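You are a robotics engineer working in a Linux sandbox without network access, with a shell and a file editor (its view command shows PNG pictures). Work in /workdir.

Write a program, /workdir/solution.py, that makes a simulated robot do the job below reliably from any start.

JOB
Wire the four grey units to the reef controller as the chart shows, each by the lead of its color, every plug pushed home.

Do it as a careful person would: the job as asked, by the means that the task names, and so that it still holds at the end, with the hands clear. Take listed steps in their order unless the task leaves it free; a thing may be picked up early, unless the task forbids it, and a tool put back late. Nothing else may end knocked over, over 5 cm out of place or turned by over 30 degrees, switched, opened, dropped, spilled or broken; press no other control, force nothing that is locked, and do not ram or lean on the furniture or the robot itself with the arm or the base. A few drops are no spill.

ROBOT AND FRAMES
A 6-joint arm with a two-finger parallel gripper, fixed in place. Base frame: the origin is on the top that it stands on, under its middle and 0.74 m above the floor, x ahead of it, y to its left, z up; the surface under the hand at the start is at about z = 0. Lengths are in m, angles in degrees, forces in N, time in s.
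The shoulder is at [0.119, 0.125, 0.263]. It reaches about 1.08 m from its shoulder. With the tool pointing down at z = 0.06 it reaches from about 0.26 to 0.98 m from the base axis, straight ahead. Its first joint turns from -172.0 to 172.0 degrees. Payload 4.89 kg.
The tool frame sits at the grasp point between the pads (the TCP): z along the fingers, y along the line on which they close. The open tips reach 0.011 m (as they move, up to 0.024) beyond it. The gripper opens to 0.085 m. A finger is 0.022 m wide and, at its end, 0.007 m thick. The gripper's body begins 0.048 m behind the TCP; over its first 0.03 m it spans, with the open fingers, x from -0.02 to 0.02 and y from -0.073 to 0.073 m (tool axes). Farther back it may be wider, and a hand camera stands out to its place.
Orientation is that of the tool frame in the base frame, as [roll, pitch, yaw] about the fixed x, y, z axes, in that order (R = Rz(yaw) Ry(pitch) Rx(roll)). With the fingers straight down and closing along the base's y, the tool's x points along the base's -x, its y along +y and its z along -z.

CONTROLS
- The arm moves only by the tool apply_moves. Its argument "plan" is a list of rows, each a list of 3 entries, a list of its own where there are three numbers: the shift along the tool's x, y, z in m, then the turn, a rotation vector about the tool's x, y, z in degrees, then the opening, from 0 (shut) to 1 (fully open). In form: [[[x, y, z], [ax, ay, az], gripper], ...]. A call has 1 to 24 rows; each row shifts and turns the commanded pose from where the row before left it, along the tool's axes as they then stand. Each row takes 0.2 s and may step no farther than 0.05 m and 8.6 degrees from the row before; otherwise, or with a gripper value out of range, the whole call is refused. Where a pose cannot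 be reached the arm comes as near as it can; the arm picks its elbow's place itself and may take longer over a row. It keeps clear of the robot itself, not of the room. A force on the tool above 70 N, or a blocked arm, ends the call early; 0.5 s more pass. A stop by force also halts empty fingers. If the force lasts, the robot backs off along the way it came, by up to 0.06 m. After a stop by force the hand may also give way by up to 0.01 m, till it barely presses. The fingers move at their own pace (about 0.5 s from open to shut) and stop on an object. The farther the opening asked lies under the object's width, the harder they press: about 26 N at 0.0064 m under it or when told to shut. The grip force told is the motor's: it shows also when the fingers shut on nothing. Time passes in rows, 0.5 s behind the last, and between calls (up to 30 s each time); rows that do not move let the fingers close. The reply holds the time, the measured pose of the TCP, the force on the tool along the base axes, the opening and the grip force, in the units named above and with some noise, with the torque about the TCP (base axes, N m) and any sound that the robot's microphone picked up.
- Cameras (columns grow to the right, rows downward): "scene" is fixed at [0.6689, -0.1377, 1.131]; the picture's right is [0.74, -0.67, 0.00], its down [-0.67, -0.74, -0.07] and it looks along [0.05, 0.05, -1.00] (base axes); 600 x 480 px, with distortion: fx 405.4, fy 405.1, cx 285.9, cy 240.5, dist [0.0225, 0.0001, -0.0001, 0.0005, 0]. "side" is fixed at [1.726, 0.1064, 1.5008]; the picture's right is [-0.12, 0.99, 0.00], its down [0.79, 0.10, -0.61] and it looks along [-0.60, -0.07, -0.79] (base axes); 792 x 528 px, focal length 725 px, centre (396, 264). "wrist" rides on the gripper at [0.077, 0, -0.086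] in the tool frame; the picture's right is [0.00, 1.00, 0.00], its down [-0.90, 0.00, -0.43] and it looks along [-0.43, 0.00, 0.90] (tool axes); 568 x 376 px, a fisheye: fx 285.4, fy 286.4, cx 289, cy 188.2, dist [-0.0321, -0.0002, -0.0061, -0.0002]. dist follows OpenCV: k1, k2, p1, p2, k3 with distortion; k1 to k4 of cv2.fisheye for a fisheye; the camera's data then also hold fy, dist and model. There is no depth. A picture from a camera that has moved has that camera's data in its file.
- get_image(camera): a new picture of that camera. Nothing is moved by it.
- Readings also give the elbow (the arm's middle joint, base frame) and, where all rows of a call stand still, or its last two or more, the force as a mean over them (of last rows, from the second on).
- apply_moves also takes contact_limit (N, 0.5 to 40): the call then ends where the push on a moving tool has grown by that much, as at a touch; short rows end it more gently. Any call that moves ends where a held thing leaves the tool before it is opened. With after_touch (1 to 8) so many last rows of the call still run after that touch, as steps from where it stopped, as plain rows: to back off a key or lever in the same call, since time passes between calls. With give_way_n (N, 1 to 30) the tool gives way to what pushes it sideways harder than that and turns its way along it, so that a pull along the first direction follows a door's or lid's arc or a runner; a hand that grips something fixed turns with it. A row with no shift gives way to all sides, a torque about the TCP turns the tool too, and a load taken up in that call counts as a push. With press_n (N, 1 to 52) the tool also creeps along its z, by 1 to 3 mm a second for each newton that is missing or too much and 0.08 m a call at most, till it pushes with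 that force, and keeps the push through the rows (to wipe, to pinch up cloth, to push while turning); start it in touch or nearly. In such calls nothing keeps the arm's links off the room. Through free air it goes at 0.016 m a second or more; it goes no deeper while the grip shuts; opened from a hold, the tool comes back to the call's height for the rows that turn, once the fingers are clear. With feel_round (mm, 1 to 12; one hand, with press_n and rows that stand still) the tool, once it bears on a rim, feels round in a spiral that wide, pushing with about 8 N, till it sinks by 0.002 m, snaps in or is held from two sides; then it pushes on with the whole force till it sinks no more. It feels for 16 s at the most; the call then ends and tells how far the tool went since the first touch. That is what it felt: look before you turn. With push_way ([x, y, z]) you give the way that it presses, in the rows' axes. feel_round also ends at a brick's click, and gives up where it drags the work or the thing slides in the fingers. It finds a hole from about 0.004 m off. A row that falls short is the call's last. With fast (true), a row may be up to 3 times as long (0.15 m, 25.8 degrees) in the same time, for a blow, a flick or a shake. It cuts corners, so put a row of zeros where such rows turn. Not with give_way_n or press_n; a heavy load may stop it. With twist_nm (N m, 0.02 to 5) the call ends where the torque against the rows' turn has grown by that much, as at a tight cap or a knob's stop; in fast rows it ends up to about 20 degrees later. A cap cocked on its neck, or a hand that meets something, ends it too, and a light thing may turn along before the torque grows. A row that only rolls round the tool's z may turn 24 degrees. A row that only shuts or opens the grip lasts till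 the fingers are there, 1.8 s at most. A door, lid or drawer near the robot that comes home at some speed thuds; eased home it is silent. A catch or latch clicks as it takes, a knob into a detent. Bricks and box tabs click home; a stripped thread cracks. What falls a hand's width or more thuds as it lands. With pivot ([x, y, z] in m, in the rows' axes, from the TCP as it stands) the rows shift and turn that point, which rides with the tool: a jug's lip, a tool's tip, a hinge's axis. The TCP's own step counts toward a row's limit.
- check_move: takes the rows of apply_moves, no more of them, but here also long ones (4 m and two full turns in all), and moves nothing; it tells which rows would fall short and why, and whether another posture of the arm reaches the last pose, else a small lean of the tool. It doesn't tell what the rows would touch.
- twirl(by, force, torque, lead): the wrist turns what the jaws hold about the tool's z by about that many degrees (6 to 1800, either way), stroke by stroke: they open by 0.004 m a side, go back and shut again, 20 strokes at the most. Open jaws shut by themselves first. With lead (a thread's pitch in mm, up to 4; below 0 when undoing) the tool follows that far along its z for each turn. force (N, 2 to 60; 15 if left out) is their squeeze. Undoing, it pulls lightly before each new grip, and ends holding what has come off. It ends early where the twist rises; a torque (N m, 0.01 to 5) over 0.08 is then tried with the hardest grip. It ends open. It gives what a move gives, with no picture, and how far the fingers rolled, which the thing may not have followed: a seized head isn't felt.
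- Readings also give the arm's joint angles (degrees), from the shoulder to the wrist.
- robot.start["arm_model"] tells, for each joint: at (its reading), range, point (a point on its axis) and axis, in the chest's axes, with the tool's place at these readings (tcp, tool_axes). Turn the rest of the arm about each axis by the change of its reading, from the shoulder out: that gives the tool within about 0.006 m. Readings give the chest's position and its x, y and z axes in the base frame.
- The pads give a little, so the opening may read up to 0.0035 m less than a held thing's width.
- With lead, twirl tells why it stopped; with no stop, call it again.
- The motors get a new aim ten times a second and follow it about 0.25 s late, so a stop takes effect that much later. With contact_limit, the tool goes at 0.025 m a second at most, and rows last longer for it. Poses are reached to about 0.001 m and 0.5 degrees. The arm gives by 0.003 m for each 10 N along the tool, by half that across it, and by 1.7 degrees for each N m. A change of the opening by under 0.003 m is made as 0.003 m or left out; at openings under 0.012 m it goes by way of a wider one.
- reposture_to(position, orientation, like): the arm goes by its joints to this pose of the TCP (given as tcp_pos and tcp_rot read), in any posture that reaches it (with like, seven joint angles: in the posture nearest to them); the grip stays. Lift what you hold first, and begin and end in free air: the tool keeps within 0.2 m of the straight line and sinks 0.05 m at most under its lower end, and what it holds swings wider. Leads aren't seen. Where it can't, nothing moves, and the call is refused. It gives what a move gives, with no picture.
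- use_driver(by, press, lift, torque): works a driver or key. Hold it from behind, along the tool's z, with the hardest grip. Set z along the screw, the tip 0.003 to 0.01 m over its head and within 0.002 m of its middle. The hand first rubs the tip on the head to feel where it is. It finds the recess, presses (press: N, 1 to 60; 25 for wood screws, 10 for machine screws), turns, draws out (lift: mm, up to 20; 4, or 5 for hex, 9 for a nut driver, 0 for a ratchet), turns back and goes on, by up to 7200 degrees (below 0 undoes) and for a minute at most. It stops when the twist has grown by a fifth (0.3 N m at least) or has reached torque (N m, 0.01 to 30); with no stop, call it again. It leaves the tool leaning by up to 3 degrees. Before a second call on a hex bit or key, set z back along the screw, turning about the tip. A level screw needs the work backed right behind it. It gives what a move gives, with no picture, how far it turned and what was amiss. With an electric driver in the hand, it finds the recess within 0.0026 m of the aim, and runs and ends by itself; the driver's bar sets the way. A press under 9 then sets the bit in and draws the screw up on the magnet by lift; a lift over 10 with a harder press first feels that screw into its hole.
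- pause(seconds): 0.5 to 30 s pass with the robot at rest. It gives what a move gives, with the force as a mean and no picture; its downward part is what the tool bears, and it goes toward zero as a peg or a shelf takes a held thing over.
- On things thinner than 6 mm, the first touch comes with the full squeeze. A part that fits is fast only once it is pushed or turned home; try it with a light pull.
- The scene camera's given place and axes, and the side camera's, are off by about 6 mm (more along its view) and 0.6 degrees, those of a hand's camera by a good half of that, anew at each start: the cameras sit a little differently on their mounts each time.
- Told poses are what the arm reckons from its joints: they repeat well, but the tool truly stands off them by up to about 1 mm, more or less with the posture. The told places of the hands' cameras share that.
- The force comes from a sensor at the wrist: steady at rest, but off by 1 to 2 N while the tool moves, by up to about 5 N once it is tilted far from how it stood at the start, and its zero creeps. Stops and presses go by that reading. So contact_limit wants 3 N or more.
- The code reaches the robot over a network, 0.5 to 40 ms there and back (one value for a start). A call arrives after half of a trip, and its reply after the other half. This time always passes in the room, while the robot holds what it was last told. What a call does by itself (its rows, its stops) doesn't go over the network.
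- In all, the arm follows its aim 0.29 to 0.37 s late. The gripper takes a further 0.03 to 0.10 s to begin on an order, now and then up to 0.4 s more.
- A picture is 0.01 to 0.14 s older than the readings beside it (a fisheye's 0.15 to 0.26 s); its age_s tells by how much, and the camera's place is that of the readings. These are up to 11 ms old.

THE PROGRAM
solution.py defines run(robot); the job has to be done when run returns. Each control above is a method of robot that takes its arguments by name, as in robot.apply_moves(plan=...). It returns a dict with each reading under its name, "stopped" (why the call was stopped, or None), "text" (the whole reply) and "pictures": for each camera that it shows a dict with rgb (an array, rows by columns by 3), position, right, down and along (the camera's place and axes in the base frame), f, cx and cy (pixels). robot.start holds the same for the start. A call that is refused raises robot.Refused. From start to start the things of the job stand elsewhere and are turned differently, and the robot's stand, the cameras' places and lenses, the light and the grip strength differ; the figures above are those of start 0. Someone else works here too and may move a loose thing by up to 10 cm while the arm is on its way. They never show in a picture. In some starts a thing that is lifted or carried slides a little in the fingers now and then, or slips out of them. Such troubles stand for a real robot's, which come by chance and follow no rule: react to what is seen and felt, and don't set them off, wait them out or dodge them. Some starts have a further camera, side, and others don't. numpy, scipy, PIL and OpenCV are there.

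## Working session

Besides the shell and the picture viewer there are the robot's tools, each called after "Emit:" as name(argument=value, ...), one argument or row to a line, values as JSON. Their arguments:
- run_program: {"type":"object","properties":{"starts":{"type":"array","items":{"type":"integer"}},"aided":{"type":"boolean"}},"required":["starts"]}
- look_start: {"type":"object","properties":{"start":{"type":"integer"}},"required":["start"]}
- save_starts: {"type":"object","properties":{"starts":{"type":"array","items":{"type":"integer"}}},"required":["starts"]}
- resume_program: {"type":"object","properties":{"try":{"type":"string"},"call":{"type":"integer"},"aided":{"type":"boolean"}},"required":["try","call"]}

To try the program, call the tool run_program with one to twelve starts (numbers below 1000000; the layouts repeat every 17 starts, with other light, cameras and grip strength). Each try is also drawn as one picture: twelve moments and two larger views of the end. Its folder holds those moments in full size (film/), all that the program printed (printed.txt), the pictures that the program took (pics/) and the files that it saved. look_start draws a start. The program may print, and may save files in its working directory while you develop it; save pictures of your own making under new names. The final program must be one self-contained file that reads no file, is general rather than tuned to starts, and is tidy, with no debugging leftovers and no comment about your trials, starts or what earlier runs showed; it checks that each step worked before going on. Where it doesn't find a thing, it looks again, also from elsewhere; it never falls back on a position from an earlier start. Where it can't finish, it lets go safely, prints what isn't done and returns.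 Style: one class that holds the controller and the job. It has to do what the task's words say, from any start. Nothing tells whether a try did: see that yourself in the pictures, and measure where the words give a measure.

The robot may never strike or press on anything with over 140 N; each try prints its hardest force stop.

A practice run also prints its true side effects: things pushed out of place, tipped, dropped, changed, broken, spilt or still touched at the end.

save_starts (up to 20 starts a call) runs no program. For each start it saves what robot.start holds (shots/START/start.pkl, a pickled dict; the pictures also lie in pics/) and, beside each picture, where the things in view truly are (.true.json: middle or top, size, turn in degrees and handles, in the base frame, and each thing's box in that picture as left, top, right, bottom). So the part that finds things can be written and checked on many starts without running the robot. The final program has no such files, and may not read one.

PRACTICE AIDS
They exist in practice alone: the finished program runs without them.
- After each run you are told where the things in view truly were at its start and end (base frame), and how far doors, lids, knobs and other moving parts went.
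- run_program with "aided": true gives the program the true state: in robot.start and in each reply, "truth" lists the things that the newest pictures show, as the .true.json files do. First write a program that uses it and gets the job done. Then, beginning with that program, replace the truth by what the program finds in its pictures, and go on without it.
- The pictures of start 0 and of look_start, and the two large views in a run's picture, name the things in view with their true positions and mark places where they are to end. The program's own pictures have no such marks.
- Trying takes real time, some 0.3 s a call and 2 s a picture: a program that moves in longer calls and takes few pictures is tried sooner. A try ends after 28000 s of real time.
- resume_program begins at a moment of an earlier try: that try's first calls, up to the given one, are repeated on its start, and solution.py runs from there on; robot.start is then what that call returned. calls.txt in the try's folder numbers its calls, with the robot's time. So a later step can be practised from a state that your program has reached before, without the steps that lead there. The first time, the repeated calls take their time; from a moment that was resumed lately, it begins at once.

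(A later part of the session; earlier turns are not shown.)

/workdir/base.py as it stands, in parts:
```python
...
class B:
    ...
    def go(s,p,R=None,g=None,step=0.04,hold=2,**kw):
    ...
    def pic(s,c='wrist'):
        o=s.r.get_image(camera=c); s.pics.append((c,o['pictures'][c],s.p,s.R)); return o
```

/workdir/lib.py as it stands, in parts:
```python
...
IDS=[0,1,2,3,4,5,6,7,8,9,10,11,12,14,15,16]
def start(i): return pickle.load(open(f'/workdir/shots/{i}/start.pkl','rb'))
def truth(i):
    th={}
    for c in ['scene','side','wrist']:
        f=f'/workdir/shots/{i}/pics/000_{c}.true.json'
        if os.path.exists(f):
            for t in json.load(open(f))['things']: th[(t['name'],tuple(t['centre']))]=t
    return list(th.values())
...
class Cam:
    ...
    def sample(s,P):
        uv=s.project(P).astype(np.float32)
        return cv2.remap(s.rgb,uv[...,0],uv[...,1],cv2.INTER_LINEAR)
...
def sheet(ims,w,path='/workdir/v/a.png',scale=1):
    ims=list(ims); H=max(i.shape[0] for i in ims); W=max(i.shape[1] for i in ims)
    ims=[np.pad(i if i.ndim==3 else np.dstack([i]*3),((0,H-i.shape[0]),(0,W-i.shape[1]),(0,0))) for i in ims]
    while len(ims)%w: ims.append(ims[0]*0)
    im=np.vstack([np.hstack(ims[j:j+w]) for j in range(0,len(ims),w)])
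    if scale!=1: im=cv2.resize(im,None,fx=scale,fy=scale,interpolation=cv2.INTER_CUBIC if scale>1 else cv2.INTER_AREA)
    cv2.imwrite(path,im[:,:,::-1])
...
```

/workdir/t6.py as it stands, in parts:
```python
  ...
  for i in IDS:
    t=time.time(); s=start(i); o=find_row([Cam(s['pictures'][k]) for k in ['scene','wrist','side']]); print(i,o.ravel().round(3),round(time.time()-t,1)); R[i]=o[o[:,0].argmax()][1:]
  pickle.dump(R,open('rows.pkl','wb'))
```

```bash
cd /workdir; cat > kin.py <<'EOF'
from lib import *
def tool(heading,pitch=0,roll=0):
    h=np.radians(heading); x=np.array([np.cos(h),np.sin(h),0]); z=np.array([0,0,-1.])
    return np.stack([x,np.cross(z,x),z],1)@Rot.from_euler('XY',[roll,pitch],degrees=True).as_matrix()
O=np.array([0.06,0,0.263])
def ik(p,R):
    z=R[:,2]; W=p-0.242*z; q=W-O; r=np.hypot(*q[:2])
    if r<0.15: return None
    j1=np.arctan2(q[1],q[0])-np.arcsin(0.134/r); a=np.array([np.cos(j1),np.sin(j1),0]); n=np.cross(Z,a)
    d=np.cross(z,n); d/=np.linalg.norm(d); W1=W-0.1*d; u,v=(W1-O)@a,(W1-O)[2]
    c=(u*u+v*v-.425**2-.392**2)/(2*.425*.392)
    if not np.cos(np.radians(163))<c<np.cos(np.radians(8)): return None
    j4=np.arccos(c); j2=np.arctan2(u,v)-np.arctan2(.392*np.sin(j4),.425+.392*c)
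    E=O+.425*(np.sin(j2)*a+np.cos(j2)*Z); j7=np.arctan2(np.cross(-d,R[:,0])@z,-d@R[:,0])
    S=[]
    def cap(A,B,r,k): S.extend(np.c_[np.linspace(A,B,k),np.full(k,r)])
    cap(O+.05*n,O+.145*n,.061,3)
    for t in np.arange(8)*np.pi/4: S.append(np.r_[O+.18*n+.04*(np.cos(t)*a+np.sin(t)*Z),.024])
    cap(O+.138*n,E+.138*n,.055,12); cap(E,E+.15*n,.064,4); cap(E+.007*n,W1-.127*n,.043,14); cap(W1-.145*n,W1,.044,6); cap(W1-.02*d,W,.044,5); cap(W-.02*z,p-.085*z,.043,8)
    S.append(np.r_[p+R@[.08,0,-.098],.028]); S.append(np.r_[p+R@[-.045,0,-.1],.03])
    for s in(-1,1):
        S.append(np.r_[p+R@[0,s*.045,-.058],.022]);S.append(np.r_[p+R@[0,s*.027,-.025],.016]);S.append(np.r_[p+R@[0,s*.014,0.0],.011])
    return np.degrees([j1,j2,j4,j7]),np.array(S)
def boxd(S,c,R,h):
    q=np.abs((S[:,:3]-c)@R)-h; return np.linalg.norm(np.maximum(q,0),axis=1)+np.minimum(q.max(1),0)-S[:,3]
def frame(yaw): a=np.radians(yaw); e=np.array([np.cos(a),np.sin(a),0]); return np.stack([e,np.cross(e,Z),Z],1)
def chart_boxes(C,yaw):
    F=frame(yaw); up=F@[0,-.5,.866]; return [(C+F@[0,.0965,0]+.151*up,np.stack([F[:,0],np.cross(F[:,0],up),up],1),np.array([.21,.003,.152])),(C,F,np.array([.21,.0965,.002]))]
def row_boxes(C,yaw):
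    F=frame(yaw); return [(C+F@[0,-.035,.038],F,np.array([.252,.035,.038])),(C+F@[0,-.045,.041],F,np.array([.091,.045,.041]))]
plate=[(np.array([0,-.055,.085]),np.eye(3),np.array([.15,.17,.015]))]
EOF
cat > t7.py <<'EOF'
from kin import *
R=pickle.load(open('rows.pkl','rb')); ims=[]
for i in IDS:
    T=truth(i); C=np.r_[R[i][:2],0]; yaw=R[i][2]; F=frame(yaw); rb=row_boxes(C,yaw)
    ch=[t for t in T if 'chart' in t['name']]; cb=chart_boxes(np.r_[ch[0]['centre'][:2],0],ch[0]['yaw']) if ch else chart_boxes(np.array([.47,-.2,0]),115)
    def cl(p,Rt):
        k=ik(p,Rt)
        if k is None: return -99,-99
        return int(1000*min(boxd(k[1],*b).min() for b in cb)),int(1000*min([boxd(k[1],*b).min() for b in rb]+[boxd(k[1][40:],*plate[0]).min()]))
    print(i,'base',((O-C)@F)[:2].round(2),'sock',[cl(C+F@[s,.015,.061],tool(yaw+90))[0] for s in (-.218,-.138,-.063,-.021,.021,.063,.138,.218)],' '.join(f"{t['name'][0]}{cl(np.r_[t['centre'][:2],.025],tool(t['yaw']+90))}" for t in T if 'plug' in t['name']))
    im=np.full((300,440,3),255,np.uint8); px=lambda P:(((np.array(P)-C)@F)[...,:2]*330+[220,215]).round().astype(np.int32)
    for c,Rb,h in cb+rb+plate:
        pts=np.array([c+Rb@(h*[a,b,d]) for a in(-1,1) for b in (-1,1) for d in(-1,1)]); cv2.polylines(im,[cv2.convexHull(px(pts))],True,(0,0,0))
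    cv2.circle(im,tuple(px(O)),int(.21*330),(180,180,180))
    S,N=np.meshgrid((np.arange(440)-220)/330,(np.arange(300)-215)/330); pic=Cam(start(i)['pictures']['scene' if i!=12 else 'side']).sample(C+np.dstack([S,N,S*0+.003])@F.T)
    im=np.minimum(im,np.clip(pic*1.3+30,0,255).astype(np.uint8))
    cv2.putText(im,str(i),(5,25),0,1,(255,0,0),2); ims.append(im)
sheet(ims,4)
EOF
python3 t7.py
```

```text
0 base [-0.41 -0.4 ] sock [3, 5, 25, 37, 47, 49, 50, 43] r(25, 55) r(4, -13) b(46, 58) b(31, 97) g(-99, -99) g(4, 42) y(26, 0) y(-99, -99)
1 base [-0.33 -0.4 ] sock [7, 21, 29, 33, 37, 40, 45, 49] r(-58, -10) r(-50, 32) b(39, 116) b(65, 149) g(-58, 30) g(-43, 25) y(58, 31) y(60, 122)
2 base [-0.3  -0.41] sock [-15, -12, -13, -11, -8, 0, 19, 27] r(-99, -99) r(-15, 23) b(31, 100) b(33, 138) g(73, -5) g(-99, -99) y(21, 34) y(28, 148)
3 base [-0.3  -0.36] sock [-25, -24, -12, 3, 18, 27, 39, 42] r(59, -4) r(-3, 3) b(41, 40) b(38, 90) g(-99, -99) g(-99, -99) y(64, 21) y(57, 139)
4 base [ 0.34 -0.41] sock [81, 99, 109, 108, 102, 97, 90, 87] r(11, 160) r(11, 54) b(-99, -99) b(-99, -99) g(-21, 128) g(-40, 119) y(67, 9) y(86, 125)
5 base [-0.42 -0.4 ] sock [-5, -6, 0, 9, 19, 29, 31, 28] r(42, 33) r(-8, 29) b(46, 57) b(43, 98) g(-99, -99) g(-99, -99) y(28, -8) y(-15, 126)
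6 base [ 0.29 -0.41] sock [118, 97, 78, 69, 60, 52, 47, 74] r(65, 141) r(108, 10) b(103, 21) b(136, 71) g(30, 113) g(30, 60) y(95, 27) y(170, 111)
7 base [ 0.35 -0.4 ] sock [105, 112, 118, 121, 125, 129, 137, 149] r(17, 179) r(57, 39) b(81, 73) b(118, 102) g(-38, 143) g(-38, 108) y(126, -12) y(164, 124)
8 base [ 0.48 -0.45] sock [157, 188, 186, 182, 178, 174, 169, 164] r(-99, -99) r(113, -13) b(-99, -99) b(-99, -99) g(0, 160) g(-21, 164) y(122, 0) y(182, 139)
9 base [-0.35 -0.41] sock [58, 57, 63, 69, 78, 86, 91, 85] r(76, 54) r(58, -14) b(33, 87) b(61, 125) g(-99, -99) g(74, 34) y(22, 45) y(22, 143)
10 base [ 0.35 -0.39] sock [126, 129, 132, 134, 136, 138, 144, 157] r(12, 133) r(13, 2) b(158, 57) b(203, 105) g(-32, 118) g(-39, 79) y(-99, -99) y(191, 65)
11 base [-0.31 -0.4 ] sock [5, 37, 64, 73, 79, 85, 93, 95] r(2, -5) r(-24, 29) b(38, 83) b(73, 98) g(-21, -5) g(-26, 12) y(76, 22) y(100, 142)
12 base [-0.33 -0.39] sock [-4, 18, 47, 60, 66, 70, 77, 76] r(-3, 19) r(-99, -99) b(62, 39) b(62, 78) g(-1, 52) g(1, 23) y(62, 0) y(77, 119)
14 base [-0.31 -0.41] sock [-52, -26, -3, 8, 16, 23, 34, 38] r(43, -5) r(-99, -99) b(58, 73) b(49, 106) g(-99, -99) g(-99, -99) y(65, 35) y(60, 151)
15 base [-0.41 -0.29] sock [38, 65, 92, 102, 105, 108, 106, 99] r(38, 45) r(36, 18) b(84, 53) b(86, 74) g(-99, -99) g(-99, -99) y(74, 73) y(45, 161)
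16 base [-0.3 -0.4] sock [1, 34, 59, 65, 69, 73, 78, 83] r(-49, 56) r(-22, -18) b(39, 153) b(71, 166) g(-55, 30) g(-36, 26) y(91, 1) y(67, 140)
```

View /workdir/v/a.png

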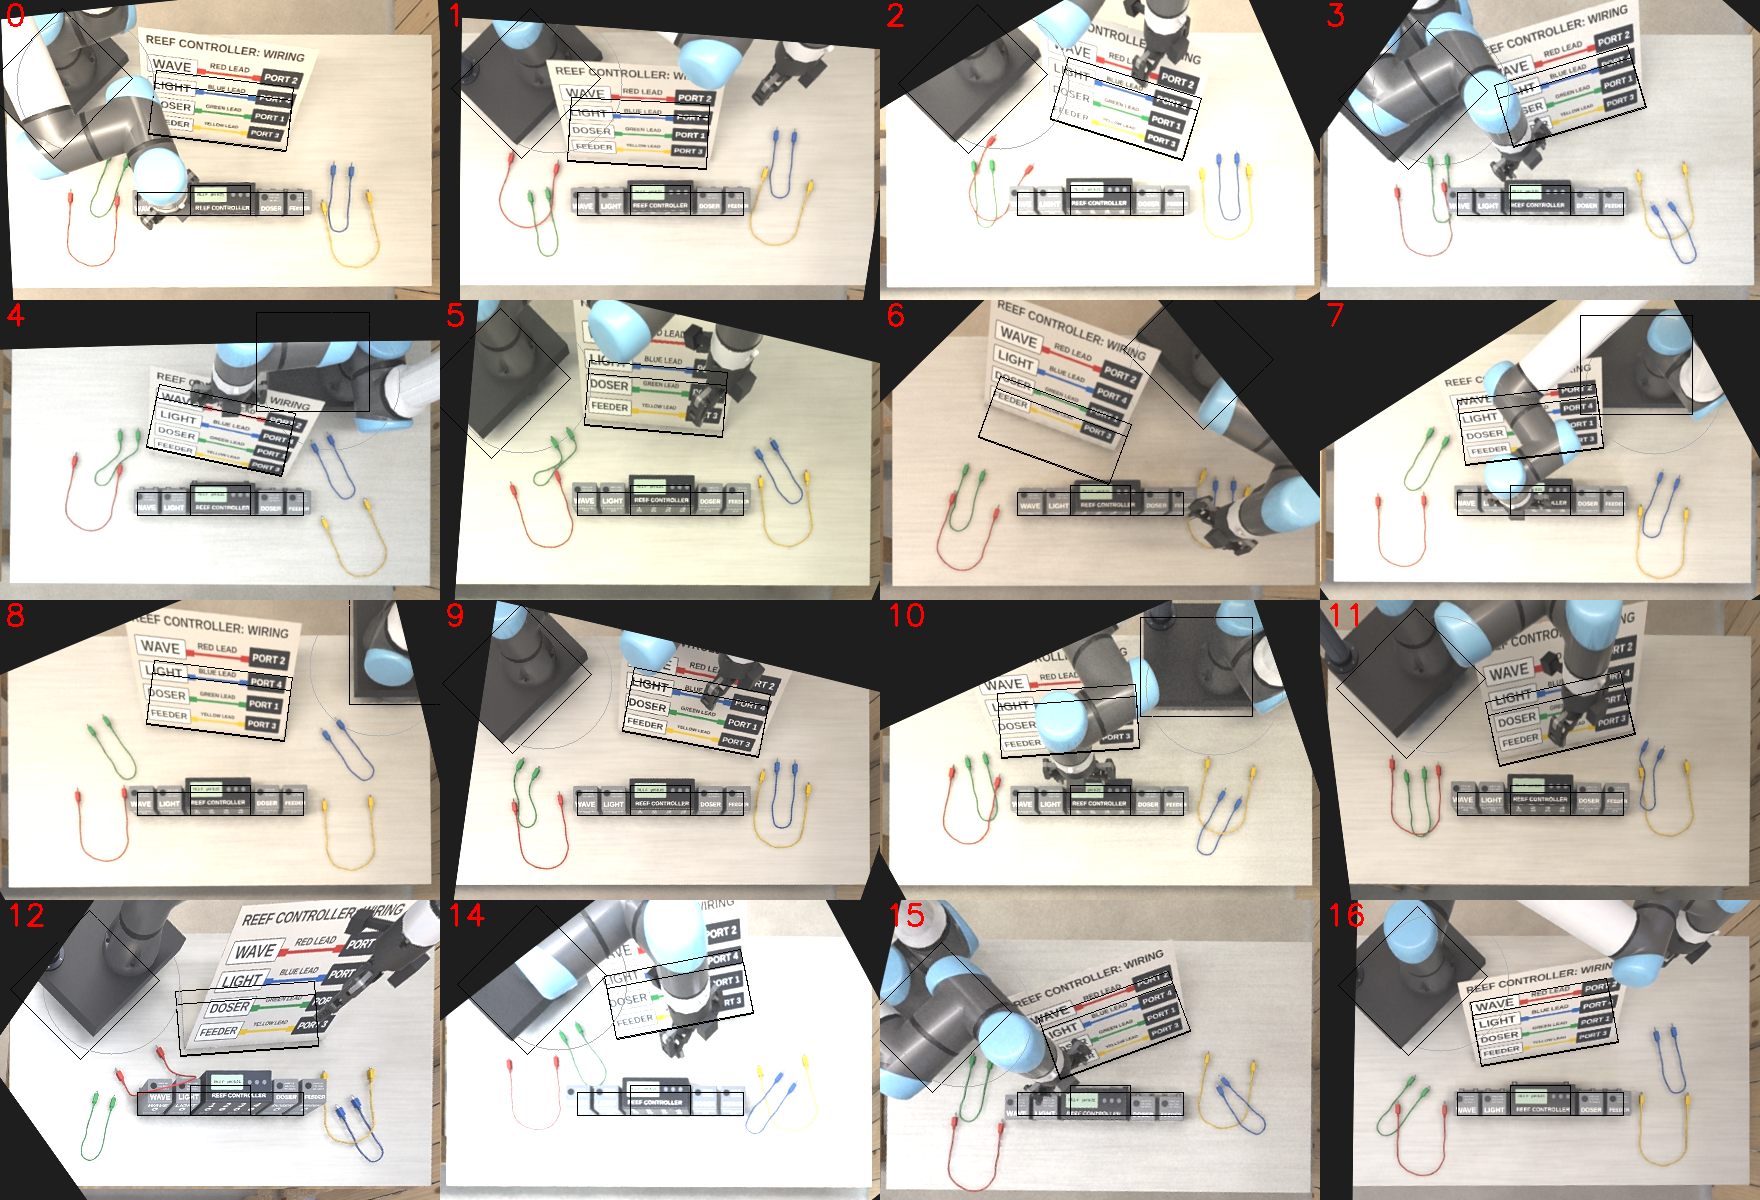

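```bash
cd /workdir; cat base.py > solution.py; cat >> solution.py <<'EOF'
def run(robot):
    b=B(robot)
    a=np.radians(44.95); C=np.array([0.5726,-0.0635,0]); e=np.array([np.cos(a),np.sin(a),0]); Z=np.array([0,0,1.]); n=np.cross(e,Z); F=np.stack([e,n,Z],1)
    def snap():
        o=b.pic('side'); print('   ',' | '.join(f"{t['name'][:1]} {np.round((np.array(t['centre'])-C)@F,3)} y{t['yaw']:.0f} t{t['tilt']}" for t in o['truth'] if 'lead' not in t['name'] and t['name'][0] in 'rgw'))
    u=np.array([np.cos(np.radians(42)),np.sin(np.radians(42)),0]); f=np.cross(u,Z); up=-0.5*f+0.866*Z; top=np.array([.346,.081,0.002])+0.095*f+0.3*up
    R=np.stack([-u,np.cross(-up,-u),-up],1)
    b.go([0.5,0.2,0.42],tool(200),g=0.6)
    b.go(top+0.07*up,R); b.pic(); snap()
    b.go(top-0.012*up,R); b.pic(); b.go(top-0.012*up,R,g=0); print(b.last['text']); snap()
    b.go(top-0.012*up+0.006*Z); print(b.last['text']); snap()
    b.go(top-0.012*up+0.006*Z+0.13*e-0.04*n,step=0.012); snap()
    b.go(top-0.012*up+0.13*e-0.04*n); b.go(b.cp,g=0.6); b.go(b.cp+0.1*up); snap()
    b.go(C+F@[-0.1,0.05,0.36],tool(145),g=0.35)
    P=np.array([0.26,-0.301,0])
    b.go(P+0.2*Z,tool(145))
    b.go(P+0.0255*Z,tool(145)); b.go(b.cp,g=0); snap()
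    Q=np.array([0.31,-0.29,0])
    for z in [0.1,0.2,0.3,0.38,0.45]:
        b.go(Q+z*Z,step=0.025); snap()
    b.pic()
    b.go(C+F@[0.08,0.06,0.45],tool(135),step=0.025); snap(); b.pic()
    for v in [[0.08,0.06,0.38],[0.08,0.08,0.33],[0.08,0.13,0.28],[0.1,0.14,0.2],[0.138,0.1,0.12],[0.138,0.04,0.061]]:
        b.go(C+F@v,step=0.02); snap()
    b.go(C+F@[0.138,0.008,0.061],step=0.002); print(b.last['text']); b.go(C+F@[0.138,0.014,0.061]); b.go(b.cp,g=0.3); b.go(b.cp+0.1*Z); snap(); b.pic()
    pickle.dump(b.pics,open('pics1.pkl','wb'))
EOF
```

```text
(no output)
```

Emit:
run_program(
  starts=[1],
  aided=true,
)

```text
start 1: the program ran to its end; ended at 61 s after 53 calls; force stops 0; side effects: none; picture: runs/005_start1/film.png
truly, at the start (base frame, m): red control lead middle [0.261, -0.325, 0.004]; red plug middle [0.134, -0.256, 0.007], turned 31.0 degrees; red plug middle [0.253, -0.183, 0.007], turned 31.0 degrees; blue control lead middle [0.739, 0.282, 0.003]; blue plug middle [0.648, 0.349, 0.007], turned 39.0 degrees; blue plug middle [0.69, 0.384, 0.007], turned 39.0 degrees; green control lead middle [0.363, -0.341, 0.003]; green plug middle [0.26, -0.301, 0.007], turned 55.0 degrees; green plug middle [0.291, -0.257, 0.007], turned 55.0 degrees; yellow control lead middle [0.827, 0.168, 0.003]; yellow plug middle [0.706, 0.244, 0.007], turned 28.0 degrees; yellow plug middle [0.829, 0.311, 0.007], turned 28.0 degrees; wiring chart middle [0.346, 0.081, 0.133], turned 42.0 degrees
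truly, at the end (base frame, m): red control lead middle [0.311, -0.354, 0.003]; red plug middle [0.165, -0.269, 0.007], turned 43.0 degrees; red plug middle [0.328, -0.229, 0.007], turned 31.0 degrees; blue control lead middle [0.739, 0.282, 0.003]; blue plug middle [0.648, 0.349, 0.007], turned 39.0 degrees; blue plug middle [0.69, 0.384, 0.007], turned 39.0 degrees; green control lead middle [0.772, -0.049, 0.009]; green plug middle [0.684, 0.021, 0.041], turned 45.0 degrees; green plug middle [0.699, 0.008, 0.007], turned 72.0 degrees; yellow control lead middle [0.827, 0.168, 0.003]; yellow plug middle [0.706, 0.244, 0.007], turned 28.0 degrees; yellow plug middle [0.829, 0.311, 0.007], turned 28.0 degrees; wiring chart middle [0.448, 0.183, 0.133], turned 48.0 degrees
0.5] 0.0129 [-20.4, 26.4, 0.0, 82.3, 108.0, 89.4, 25.3] 45.6
    r [-0.434 -0.143  0.007] y43 t90 | r [-0.29  -0.056  0.007] y31 t90 | g [0.081 0.138 0.257] y44 t90 | g [0.111 0.164 0.014] y-75 t57 | w [ 0.086 -0.262  0.133] y48 t0
go [ 0.7423 -0.0919  0.2   ] err [ 2.1191 -1.8676 -4.8   ] [-0.3049  0.7982  0.7021] None [-0.8, 0.1, 0.0] 0.0129 [-19.2, 33.1, 0.0, 84.3, 116.8, 89.4, 26.5] 47.7
    r [-0.434 -0.143  0.007] y43 t90 | r [-0.29  -0.056  0.007] y31 t90 | g [0.1   0.146 0.177] y44 t90 | g [0.126 0.158 0.008] y-46 t83 | w [ 0.086 -0.262  0.133] y48 t0
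go [ 0.7409 -0.0368  0.12  ] err [ 2.2852 -1.2232 -4.1   ] [-0.3049  0.7982  0.7021] None [0.1, -0.2, -0.1] 0.0129 [-14.7, 38.1, 0.0, 89.5, 126.9, 89.3, 31.0] 49.8
    r [-0.434 -0.143  0.007] y43 t90 | r [-0.29  -0.056  0.007] y31 t90 | g [0.139 0.107 0.097] y44 t93 | g [0.13  0.107 0.008] y79 t90 | w [ 0.086 -0.262  0.133] y48 t0
go [0.6985 0.0057 0.061 ] err [ 2.0746 -0.0866 -3.6   ] [-0.3049  0.7982  0.7021] None [-0.2, -0.1, -0.2] 0.0129 [-11.8, 39.0, 0.0, 99.3, 137.8, 89.3, 33.9] 51.8
    r [-0.434 -0.143  0.007] y43 t90 | r [-0.29  -0.056  0.007] y31 t90 | g [0.14  0.046 0.039] y44 t93 | g [0.133 0.073 0.007] y79 t90 | w [ 0.086 -0.262  0.133] y48 t0
go [0.6759 0.0283 0.061 ] err [ 4.5822 -4.7338 -1.1   ] [0.0996 0.1004 0.4999] None [3.6, -15.3, 1.4] 0.0129 [-10.3, 36.9, 0.0, 103.2, 140.0, 90.0, 35.3] 56.1
clock: 56.1
tcp_pos: [0.6805, 0.0236, 0.0599]
tcp_rot: [-179.9, -0.1, 134.5]
contact_force: [3.6, -15.3, 1.4]
mean force: [3.54, -14.69, 1.47]
torque: [-0.2, 0.04, 0.14]
gripper_width: 0.0129
finger_force: 31.7
joint angles: [-10.3, 36.9, 0.0, 103.2, 140.0, 90.0, 35.3]
elbow: [0.312, -0.039, 0.6028]
joints allow a turn about the tool's z of: [140.0, -210.0]
chest position: [-0.0, -0.0, 0.2632]
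chest axes: [[1.0, 0.0, 0.0], [0.0, 1.0, 0.0], [0.0, 0.0, 1.0]]
go [0.6802 0.0241 0.061 ] err [ 0.6433 -0.6874 -1.4   ] [0.0962 1.1003 0.399 ] None [-7.7, -2.9, 4.7] 0.0129 [-10.5, 37.1, 0.0, 102.6, 138.7, 89.5, 34.9] 57.3
go [0.6802 0.0241 0.061 ] err [ 0.6433 -0.7874 -1.4   ] [0.0962 1.1003 0.399 ] None [0.4, 0.2, -0.3] 0.0261 [-10.5, 37.1, 0.0, 102.6, 138.7, 89.5, 34.9] 59.2
go [0.6802 0.0241 0.161 ] err [ 2.8433 -0.6874 -3.1   ] [-0.0031  0.9     0.4   ] None [-0.3, 0.2, -0.7] 0.0261 [-10.5, 28.0, 0.0, 99.2, 126.4, 89.5, 34.9] 60.8
    r [-0.434 -0.143  0.007] y43 t90 | r [-0.29  -0.056  0.007] y31 t90 | g [0.139 0.019 0.041] y45 t93 | g [0.14  0.039 0.007] y72 t90 | w [ 0.086 -0.262  0.133] y48 t0
```

```bash
cd /workdir; grep -E "^go|mean|torque|^   |heard" runs/005_start1/printed.txt | head -44 | sed -E 's/\[[-0-9., ]*0\.0, [0-9.]+, [-0-9.]+, [-0-9.]+, [-0-9.]+\]//' | cut -c1-190; python3 -c "
from lib import *
P=pickle.load(open('runs/005_start1/pics1.pkl','rb'))
S=[p[1]['rgb'] for p in P if p[0]=='side']; print(len(S))
sheet([S[i][:500,130:680] for i in [1,3,6,7,8,9,10,11,13,15,17,18]],4,scale=0.8)
"
```

```text
go [0.5  0.2  0.42] err [-0.3  0.2 -0.2] [-0.1     0.0001 -0.1   ] None [0.5, 0.4, 0.0] 0.0512  1.7
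go [0.2858 0.1479 0.3224] err [5.1218 0.217  2.78  ] [-0.9004 -0.0753  0.2726] None [0.2, 0.8, 0.6] 0.0512  3.7
    r [-0.446 -0.174  0.007] y31 t90 | r [-0.311 -0.141  0.007] y31 t90 | g [-0.389 -0.053  0.007] y55 t90 | g [-0.336 -0.062  0.007] y55 t90 | w [-0.058 -0.262  0.133] y42 t0
go [0.3132 0.1174 0.2514] err [3.7874 1.5859 2.492 ] [-0.7997 -0.0633  0.496 ] None [-0.3, 1.2, 0.3] 0.0512  5.4
go [0.3132 0.1174 0.2514] err [3.7874 1.5859 2.292 ] [-0.6005  0.0618  0.3101] None [0.5, 1.2, 0.7] 0.0033  7.0
mean force: [0.12, 1.24, 0.67]
torque: [-0.21, 0.08, 0.05]
    r [-0.446 -0.174  0.007] y31 t90 | r [-0.311 -0.141  0.007] y31 t90 | g [-0.389 -0.053  0.007] y55 t90 | g [-0.336 -0.062  0.007] y55 t90 | w [-0.058 -0.262  0.133] y42 t0
go [0.3132 0.1174 0.2574] err [3.8874 1.2859 1.392 ] [-0.9997 -0.0641  0.4959] None [0.1, 1.0, -2.4] 0.0026  8.3
mean force: [0.02, 0.82, -2.48]
torque: [0.02, 0.12, -0.06]
    r [-0.446 -0.174  0.007] y31 t90 | r [-0.311 -0.141  0.007] y31 t90 | g [-0.389 -0.053  0.007] y55 t90 | g [-0.336 -0.062  0.007] y55 t90 | w [-0.058 -0.264  0.137] y42 t2
go [0.377  0.2376 0.2574] err [4.9429 0.6333 1.992 ] [-0.8003  0.16    0.4841] None [-0.3, 1.0, -1.9] 0.0026  11.8
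    r [-0.446 -0.174  0.007] y31 t90 | r [-0.311 -0.141  0.007] y31 t90 | g [-0.389 -0.053  0.007] y55 t90 | g [-0.336 -0.062  0.007] y55 t90 | w [ 0.072 -0.303  0.138] y42 t1
go [0.377  0.2376 0.2514] err [4.7429 0.9333 3.092 ] [-0.5003  0.1613  0.4837] None [0.3, 1.2, -0.3] 0.0026  13.0
go [0.377  0.2376 0.2514] err [4.8429 1.0333 2.292 ] [-0.5003  0.1613  0.4837] None [0.2, 0.9, 0.5] 0.0508  14.7
go [0.3435 0.2747 0.338 ] err [5.3994 0.3761 3.292 ] [-0.5003  0.1613  0.4837] None [0.3, 0.8, 0.6] 0.0508  16.3
    r [-0.446 -0.174  0.007] y31 t90 | r [-0.311 -0.141  0.007] y31 t90 | g [-0.389 -0.053  0.007] y55 t90 | g [-0.336 -0.062  0.007] y55 t90 | w [ 0.072 -0.303  0.133] y41 t0
go [ 0.5372 -0.1695  0.36  ] err [ 2.1479 -2.2649 -3.9   ] [-0.5039  0.8978  0.5039] None [-0.2, 0.1, 0.1] 0.03  19.9
go [ 0.26  -0.301  0.2  ] err [ 0.4  2.6 -3.3] [-0.5039  0.8978  0.5039] None [0.2, 0.5, -0.2] 0.03  22.8
go [ 0.26   -0.301   0.0255] err [-1.   5.2 -1.7] [-0.3035  0.7987  0.5021] None [-0.2, 1.4, 4.7] 0.03  24.8
go [ 0.26   -0.301   0.0255] err [-1.3  5.2 -1. ] [-0.2031  0.6991  0.5012] None [0.0, 1.3, 6.7] 0.0132  26.4
    r [-0.446 -0.174  0.007] y31 t90 | r [-0.311 -0.141  0.007] y31 t90 | g [-0.385 -0.053  0.007] y55 t90 | g [-0.336 -0.062  0.007] y55 t90
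go [ 0.31 -0.29  0.1 ] err [-0.5  3.7 -3.5] [-0.3035  0.7987  0.5021] None [-0.3, -0.1, -0.5] 0.0132  28.3
    r [-0.444 -0.172  0.007] y47 t90 | r [-0.307 -0.119  0.008] y44 t80 | g [-0.343 -0.024  0.079] y55 t90 | g [-0.336 -0.061  0.007] y55 t90
go [ 0.31 -0.29  0.2 ] err [ 0.6  2.4 -3.7] [-0.3035  0.7987  0.5021] None [-0.1, 0.3, -0.1] 0.0132  30.2
    r [-0.434 -0.143  0.007] y43 t90 | r [-0.29  -0.056  0.007] y31 t90 | g [-0.343 -0.022  0.179] y55 t90 | g [-0.32  -0.069  0.008] y-35 t84
go [ 0.31 -0.29  0.3 ] err [ 1.4  0.8 -3.7] [-0.3035  0.7987  0.5021] None [0.0, -0.1, -0.9] 0.0132  32.0
    r [-0.434 -0.143  0.007] y43 t90 | r [-0.29  -0.056  0.007] y31 t90 | g [-0.343 -0.021  0.279] y55 t90 | g [-0.318 -0.061  0.015] y-63 t54
go [ 0.31 -0.29  0.38] err [ 2.1 -0.4 -3.5] [-0.3035  0.7987  0.5021] None [0.0, 0.2, -0.1] 0.0129  33.9
    r [-0.434 -0.143  0.007] y43 t90 | r [-0.29  -0.056  0.007] y31 t90 | g [-0.344 -0.02   0.359] y55 t90 | g [-0.318  0.002  0.023] y-106 t16
go [ 0.31 -0.29  0.45] err [ 2.3 -0.5 -3.8] [-0.3035  0.7987  0.5021] None [0.0, -0.4, -0.3] 0.0129  35.5
    r [-0.434 -0.143  0.007] y43 t90 | r [-0.29  -0.056  0.007] y31 t90 | g [-0.344 -0.02   0.429] y55 t90 | g [-0.322  0.077  0.09 ] y-120 t3
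go [ 0.6716 -0.0494  0.45  ] err [ 4.0927 -4.0557 -4.    ] [-0.3049  0.7982  0.7021] None [-0.1, 0.2, -0.4] 0.0129  40.2
    r [-0.434 -0.143  0.007] y43 t90 | r [-0.29  -0.056  0.007] y31 t90 | g [0.081 0.07  0.428] y44 t90 | g [0.046 0.133 0.086] y-129 t8
go [ 0.6716 -0.0494  0.38  ] err [ 4.0927 -3.7557 -3.6   ] [-0.3049  0.7982  0.7021] None [-0.3, 0.0, 0.0] 0.0129  42.1
    r [-0.434 -0.143  0.007] y43 t90 | r [-0.29  -0.056  0.007] y31 t90 | g [0.08  0.069 0.359] y44 t90 | g [0.113 0.148 0.023] y-124 t10 | w [ 0.086 -0.262  0.133] y48 t0
go [ 0.6857 -0.0636  0.33  ] err [ 3.663  -3.3013 -3.8   ] [-0.3049  0.7982  0.7021] None [-0.2, 0.2, 0.0] 0.0129  43.8
    r [-0.434 -0.143  0.007] y43 t90 | r [-0.29  -0.056  0.007] y31 t90 | g [0.081 0.088 0.308] y44 t90 | g [0.108 0.155 0.021] y-112 t32 | w [ 0.086 -0.262  0.133] y48 t0
go [ 0.7211 -0.099   0.28  ] err [ 2.8385 -2.5151 -4.8   ] [-0.3049  0.7982  0.7021] None [-0.2, 0.0, -0.5] 0.0129  45.6
    r [-0.434 -0.143  0.007] y43 t90 | r [-0.29  -0.056  0.007] y31 t90 | g [0.081 0.138 0.257] y44 t90 | g [0.111 0.164 0.014] y-75 t57 | w [ 0.086 -0.262  0.133] y48 t0
go [ 0.7423 -0.0919  0.2   ] err [ 2.1191 -1.8676 -4.8   ] [-0.3049  0.7982  0.7021] None [-0.8, 0.1, 0.0] 0.0129  47.7
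    r [-0.434 -0.143  0.007] y43 t90 | r [-0.29  -0.056  0.007] y31 t90 | g [0.1   0.146 0.177] y44 t90 | g [0.126 0.158 0.008] y-46 t83 | w [ 0.086 -0.262  0.133] y48 t0
go [ 0.7409 -0.0368  0.12  ] err [ 2.2852 -1.2232 -4.1   ] [-0.3049  0.7982  0.7021] None [0.1, -0.2, -0.1] 0.0129  49.8
19
```

View /workdir/v/a.png

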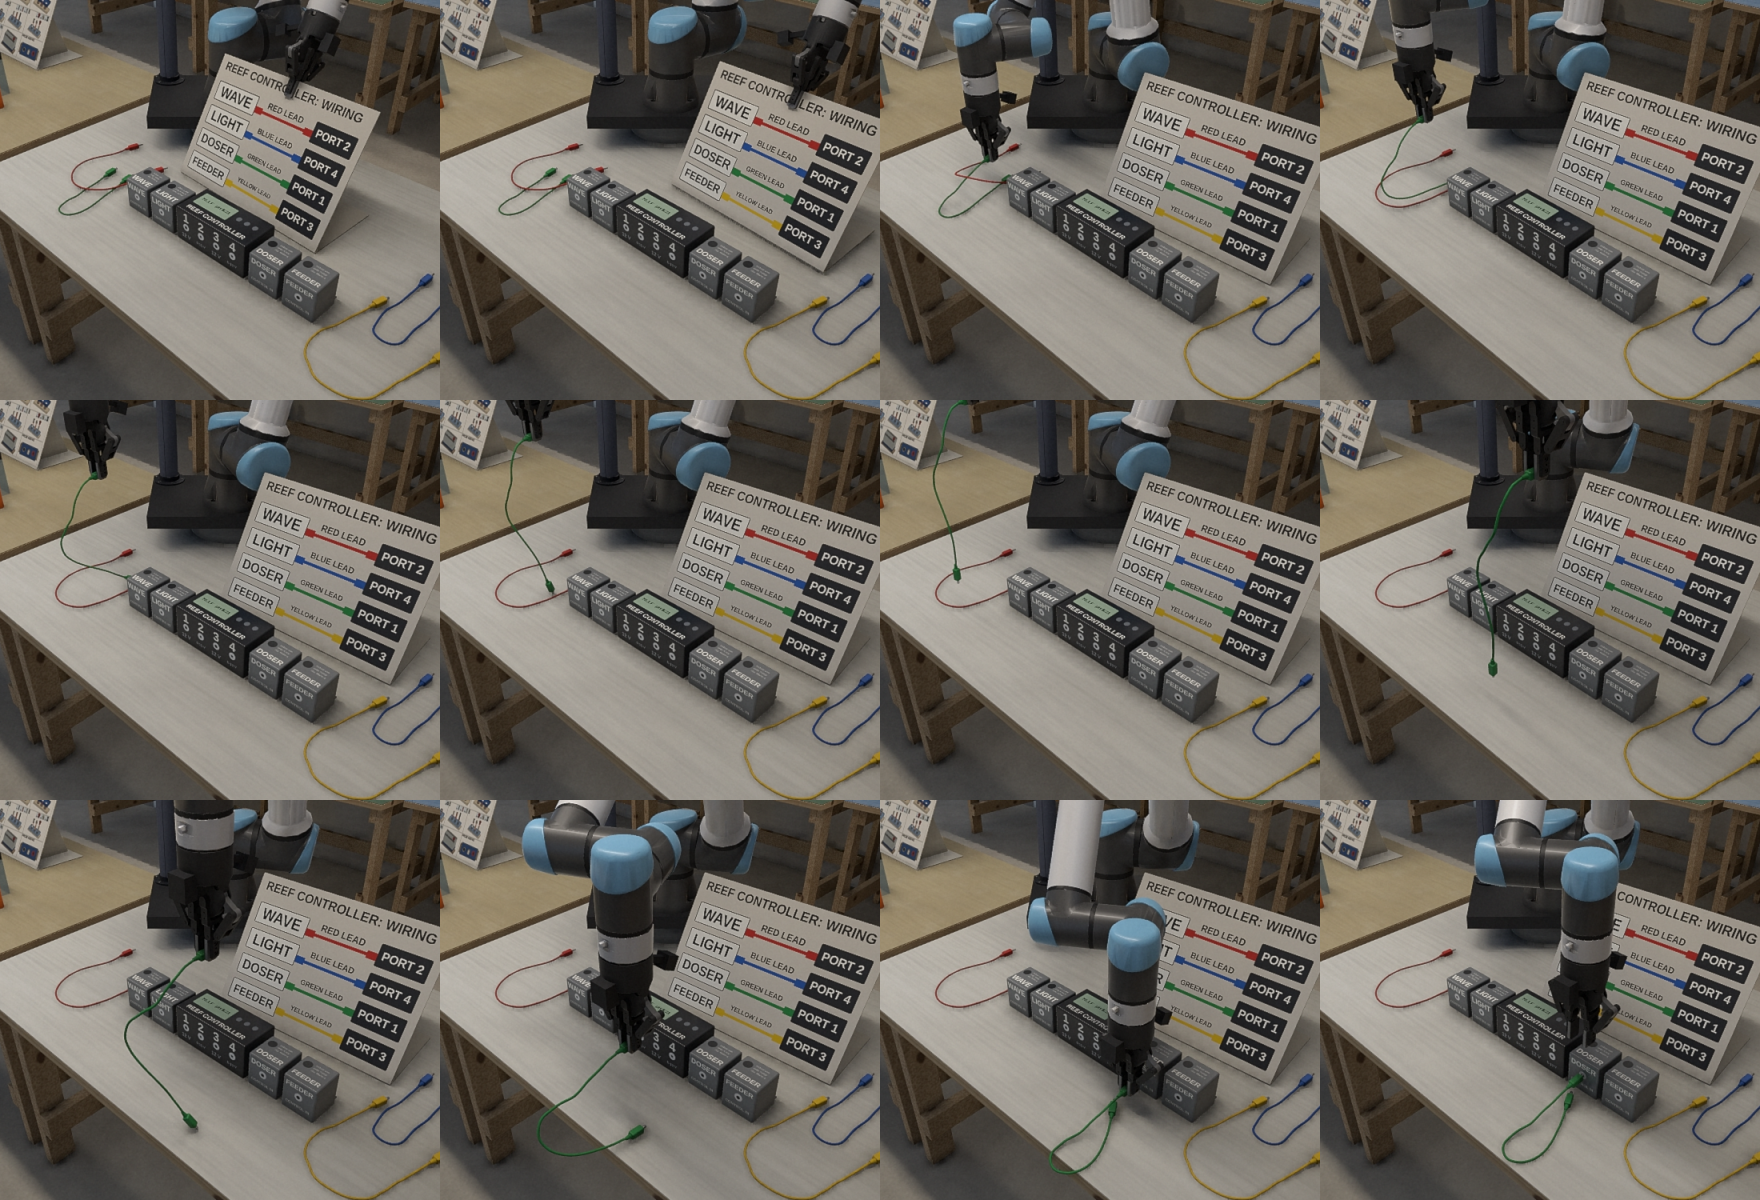

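Emit:
save_starts(
  starts=[17,18,19,20,21,22,23,24,25,26,27,28,29,31,32,33,34,35,36,37],
)

```text
shots/17: start.pkl, pics/000_scene.true.json, pics/000_wrist.true.json, pics/000_side.true.json
shots/18: start.pkl, pics/000_scene.true.json, pics/000_wrist.true.json, pics/000_side.true.json
shots/19: start.pkl, pics/000_scene.true.json, pics/000_wrist.true.json, pics/000_side.true.json
shots/20: start.pkl, pics/000_scene.true.json, pics/000_wrist.true.json, pics/000_side.true.json
shots/21: start.pkl, pics/000_scene.true.json, pics/000_wrist.true.json, pics/000_side.true.json
shots/22: start.pkl, pics/000_scene.true.json, pics/000_wrist.true.json, pics/000_side.true.json
shots/23: start.pkl, pics/000_scene.true.json, pics/000_wrist.true.json, pics/000_side.true.json
shots/24: start.pkl, pics/000_scene.true.json, pics/000_wrist.true.json, pics/000_side.true.json
shots/25: start.pkl, pics/000_scene.true.json, pics/000_wrist.true.json, pics/000_side.true.json
shots/26: start.pkl, pics/000_scene.true.json, pics/000_wrist.true.json, pics/000_side.true.json
shots/27: start.pkl, pics/000_scene.true.json, pics/000_wrist.true.json, pics/000_side.true.json
shots/28: start.pkl, pics/000_scene.true.json, pics/000_wrist.true.json, pics/000_side.true.json
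shots/29: start.pkl, pics/000_scene.true.json, pics/000_wrist.true.json, pics/000_side.true.json
shots/31: start.pkl, pics/000_scene.true.json, pics/000_wrist.true.json, pics/000_side.true.json
shots/32: start.pkl, pics/000_scene.true.json, pics/000_wrist.true.json, pics/000_side.true.json
shots/33: start.pkl, pics/000_scene.true.json, pics/000_wrist.true.json, pics/000_side.true.json
shots/34: start.pkl, pics/000_scene.true.json, pics/000_wrist.true.json, pics/000_side.true.json
shots/35: start.pkl, pics/000_scene.true.json, pics/000_wrist.true.json, pics/000_side.true.json
shots/36: start.pkl, pics/000_scene.true.json, pics/000_wrist.true.json, pics/000_side.true.json
shots/37: start.pkl, pics/000_scene.true.json, pics/000_wrist.true.json, pics/000_side.true.json
```

```bash
cd /workdir; python3 -c "
from lib import *
ids=sorted(int(d) for d in os.listdir('shots') if os.path.exists(f'shots/{d}/start.pkl'))
ims=[]
for i in ids:
    s=start(i); im=s['pictures']['wrist']['rgb'].copy(); cv2.putText(im,str(i),(5,45),0,1.6,(255,0,0),3); ims.append(im)
    if i>16: print(i,list(s['pictures']),s['tcp_pos'],s['pictures']['scene']['position'],s['pictures']['wrist']['f'],[(t['centre'][:2],t['yaw']) for t in truth(i) if 'chart' in t['name'] or 'red plug' in t['name']])
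sheet(ims,6,scale=0.5)
"
```

```text
17 ['scene', 'wrist', 'side'] [0.6209, 0.154, 0.3529] [ 0.6904 -0.1405  1.1299] 285.4 [([0.283, -0.267], 41.0), ([0.388, -0.174], 41.0), ([0.407, 0.236], 38.0)]
18 ['scene', 'wrist', 'side'] [0.5276, -0.2293, 0.3556] [0.7594 0.272  1.4499] 285.4 [([0.134, -0.256], 31.0), ([0.253, -0.183], 31.0), ([0.346, 0.081], 42.0)]
19 ['scene', 'wrist', 'side'] [0.6193, 0.0819, 0.3524] [ 0.5253 -0.535   1.4226] 285.4 [([0.185, -0.134], 8.0), ([0.324, -0.115], 8.0), ([0.39, 0.209], 28.0)]
20 ['scene', 'wrist', 'side'] [0.5604, -0.0151, 0.3599] [ 0.8085 -0.0154  1.1253] 285.4 [([0.183, -0.281], 52.0), ([0.27, -0.171], 53.0)]
21 ['scene', 'wrist', 'side'] [0.2691, -0.4955, 0.345] [ 0.7534 -0.3637  1.0996] 285.4 [([0.286, -0.783], 79.0), ([0.312, -0.645], 79.0), ([0.206, -0.334], 78.0)]
22 ['scene', 'wrist', 'side'] [0.6211, 0.1536, 0.3533] [ 0.9181 -0.2185  1.0748] 285.4 [([0.278, -0.254], 63.0), ([0.342, -0.129], 63.0), ([0.375, 0.256], 40.0)]
23 ['scene', 'wrist', 'side'] [0.5508, 0.1353, 0.3345] [0.7411 0.261  1.4954] 285.4 [([0.84, -0.283], 116.0), ([0.778, -0.158], 116.0)]
24 ['scene', 'wrist', 'side'] [0.5047, -0.2692, 0.3247] [ 0.7624 -0.5753  1.45  ] 285.4 [([0.413, -0.843], 91.0), ([0.41, -0.703], 91.0), ([0.178, -0.375], 97.0)]
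25 ['scene', 'wrist', 'side'] [0.5907, 0.1257, 0.3513] [0.5121 0.6733 1.1213] 285.4 [([0.965, 0.387], -176.0), ([0.825, 0.378], -176.0), ([0.543, 0.102], 173.0)]
26 ['scene', 'wrist', 'side'] [0.4251, -0.3564, 0.2705] [ 0.2226 -0.8689  0.4042] 285.4 [([0.276, -0.322], 54.0), ([0.358, -0.209], 54.0)]
27 ['scene', 'wrist', 'side'] [0.2388, -0.365, 0.3091] [ 0.7521 -0.2473  1.127 ] 285.4 [([0.32, -0.788], 79.0), ([0.349, -0.651], 77.0), ([0.163, -0.442], 94.0)]
28 ['scene', 'wrist', 'side'] [0.6171, 0.1908, 0.3775] [ 0.7465 -0.4081  1.0837] 285.4 [([0.153, -0.273], 44.0), ([0.262, -0.187], 48.0), ([0.394, 0.19], 58.0)]
29 ['scene', 'wrist', 'side'] [0.6168, 0.0392, 0.3606] [ 0.3715 -0.9471  0.3547] 285.4 [([0.269, -0.197], 75.0), ([0.306, -0.062], 75.0), ([0.419, 0.22], 49.0)]
31 ['scene', 'wrist', 'side'] [0.6445, -0.052, 0.301] [ 0.7162 -0.4232  1.4455] 285.4 [([0.145, -0.273], 49.0), ([0.236, -0.167], 49.0)]
32 ['scene', 'wrist', 'side'] [0.5969, -0.0505, 0.336] [ 0.8529 -0.1213  1.1053] 285.4 [([0.269, -0.229], 38.0), ([0.38, -0.144], 38.0)]
33 ['scene', 'wrist', 'side'] [0.6191, 0.082, 0.3525] [ 0.949  -0.1445  1.0815] 285.4 [([0.25, -0.35], 45.0), ([0.352, -0.253], 44.0), ([0.368, 0.138], 55.0)]
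34 ['scene', 'wrist', 'side'] [0.5388, 0.3042, 0.3329] [ 0.9084 -0.1647  1.0798] 285.4 [([0.283, -0.267], 41.0), ([0.388, -0.174], 41.0), ([0.407, 0.236], 38.0)]
35 ['scene', 'wrist', 'side'] [0.5177, -0.0149, 0.362] [ 0.6333 -0.1092  1.154 ] 285.4 [([0.134, -0.256], 31.0), ([0.253, -0.183], 31.0), ([0.346, 0.081], 42.0)]
36 ['scene', 'wrist', 'side'] [0.6189, 0.0814, 0.353] [ 0.8464 -0.4501  1.4213] 285.4 [([0.185, -0.134], 8.0), ([0.324, -0.115], 8.0), ([0.39, 0.209], 28.0)]
37 ['scene', 'wrist', 'side'] [0.6213, 0.118, 0.3532] [0.8776 0.0032 1.1011] 285.4 [([0.183, -0.281], 52.0), ([0.27, -0.171], 53.0), ([0.338, 0.28], 62.0)]
```

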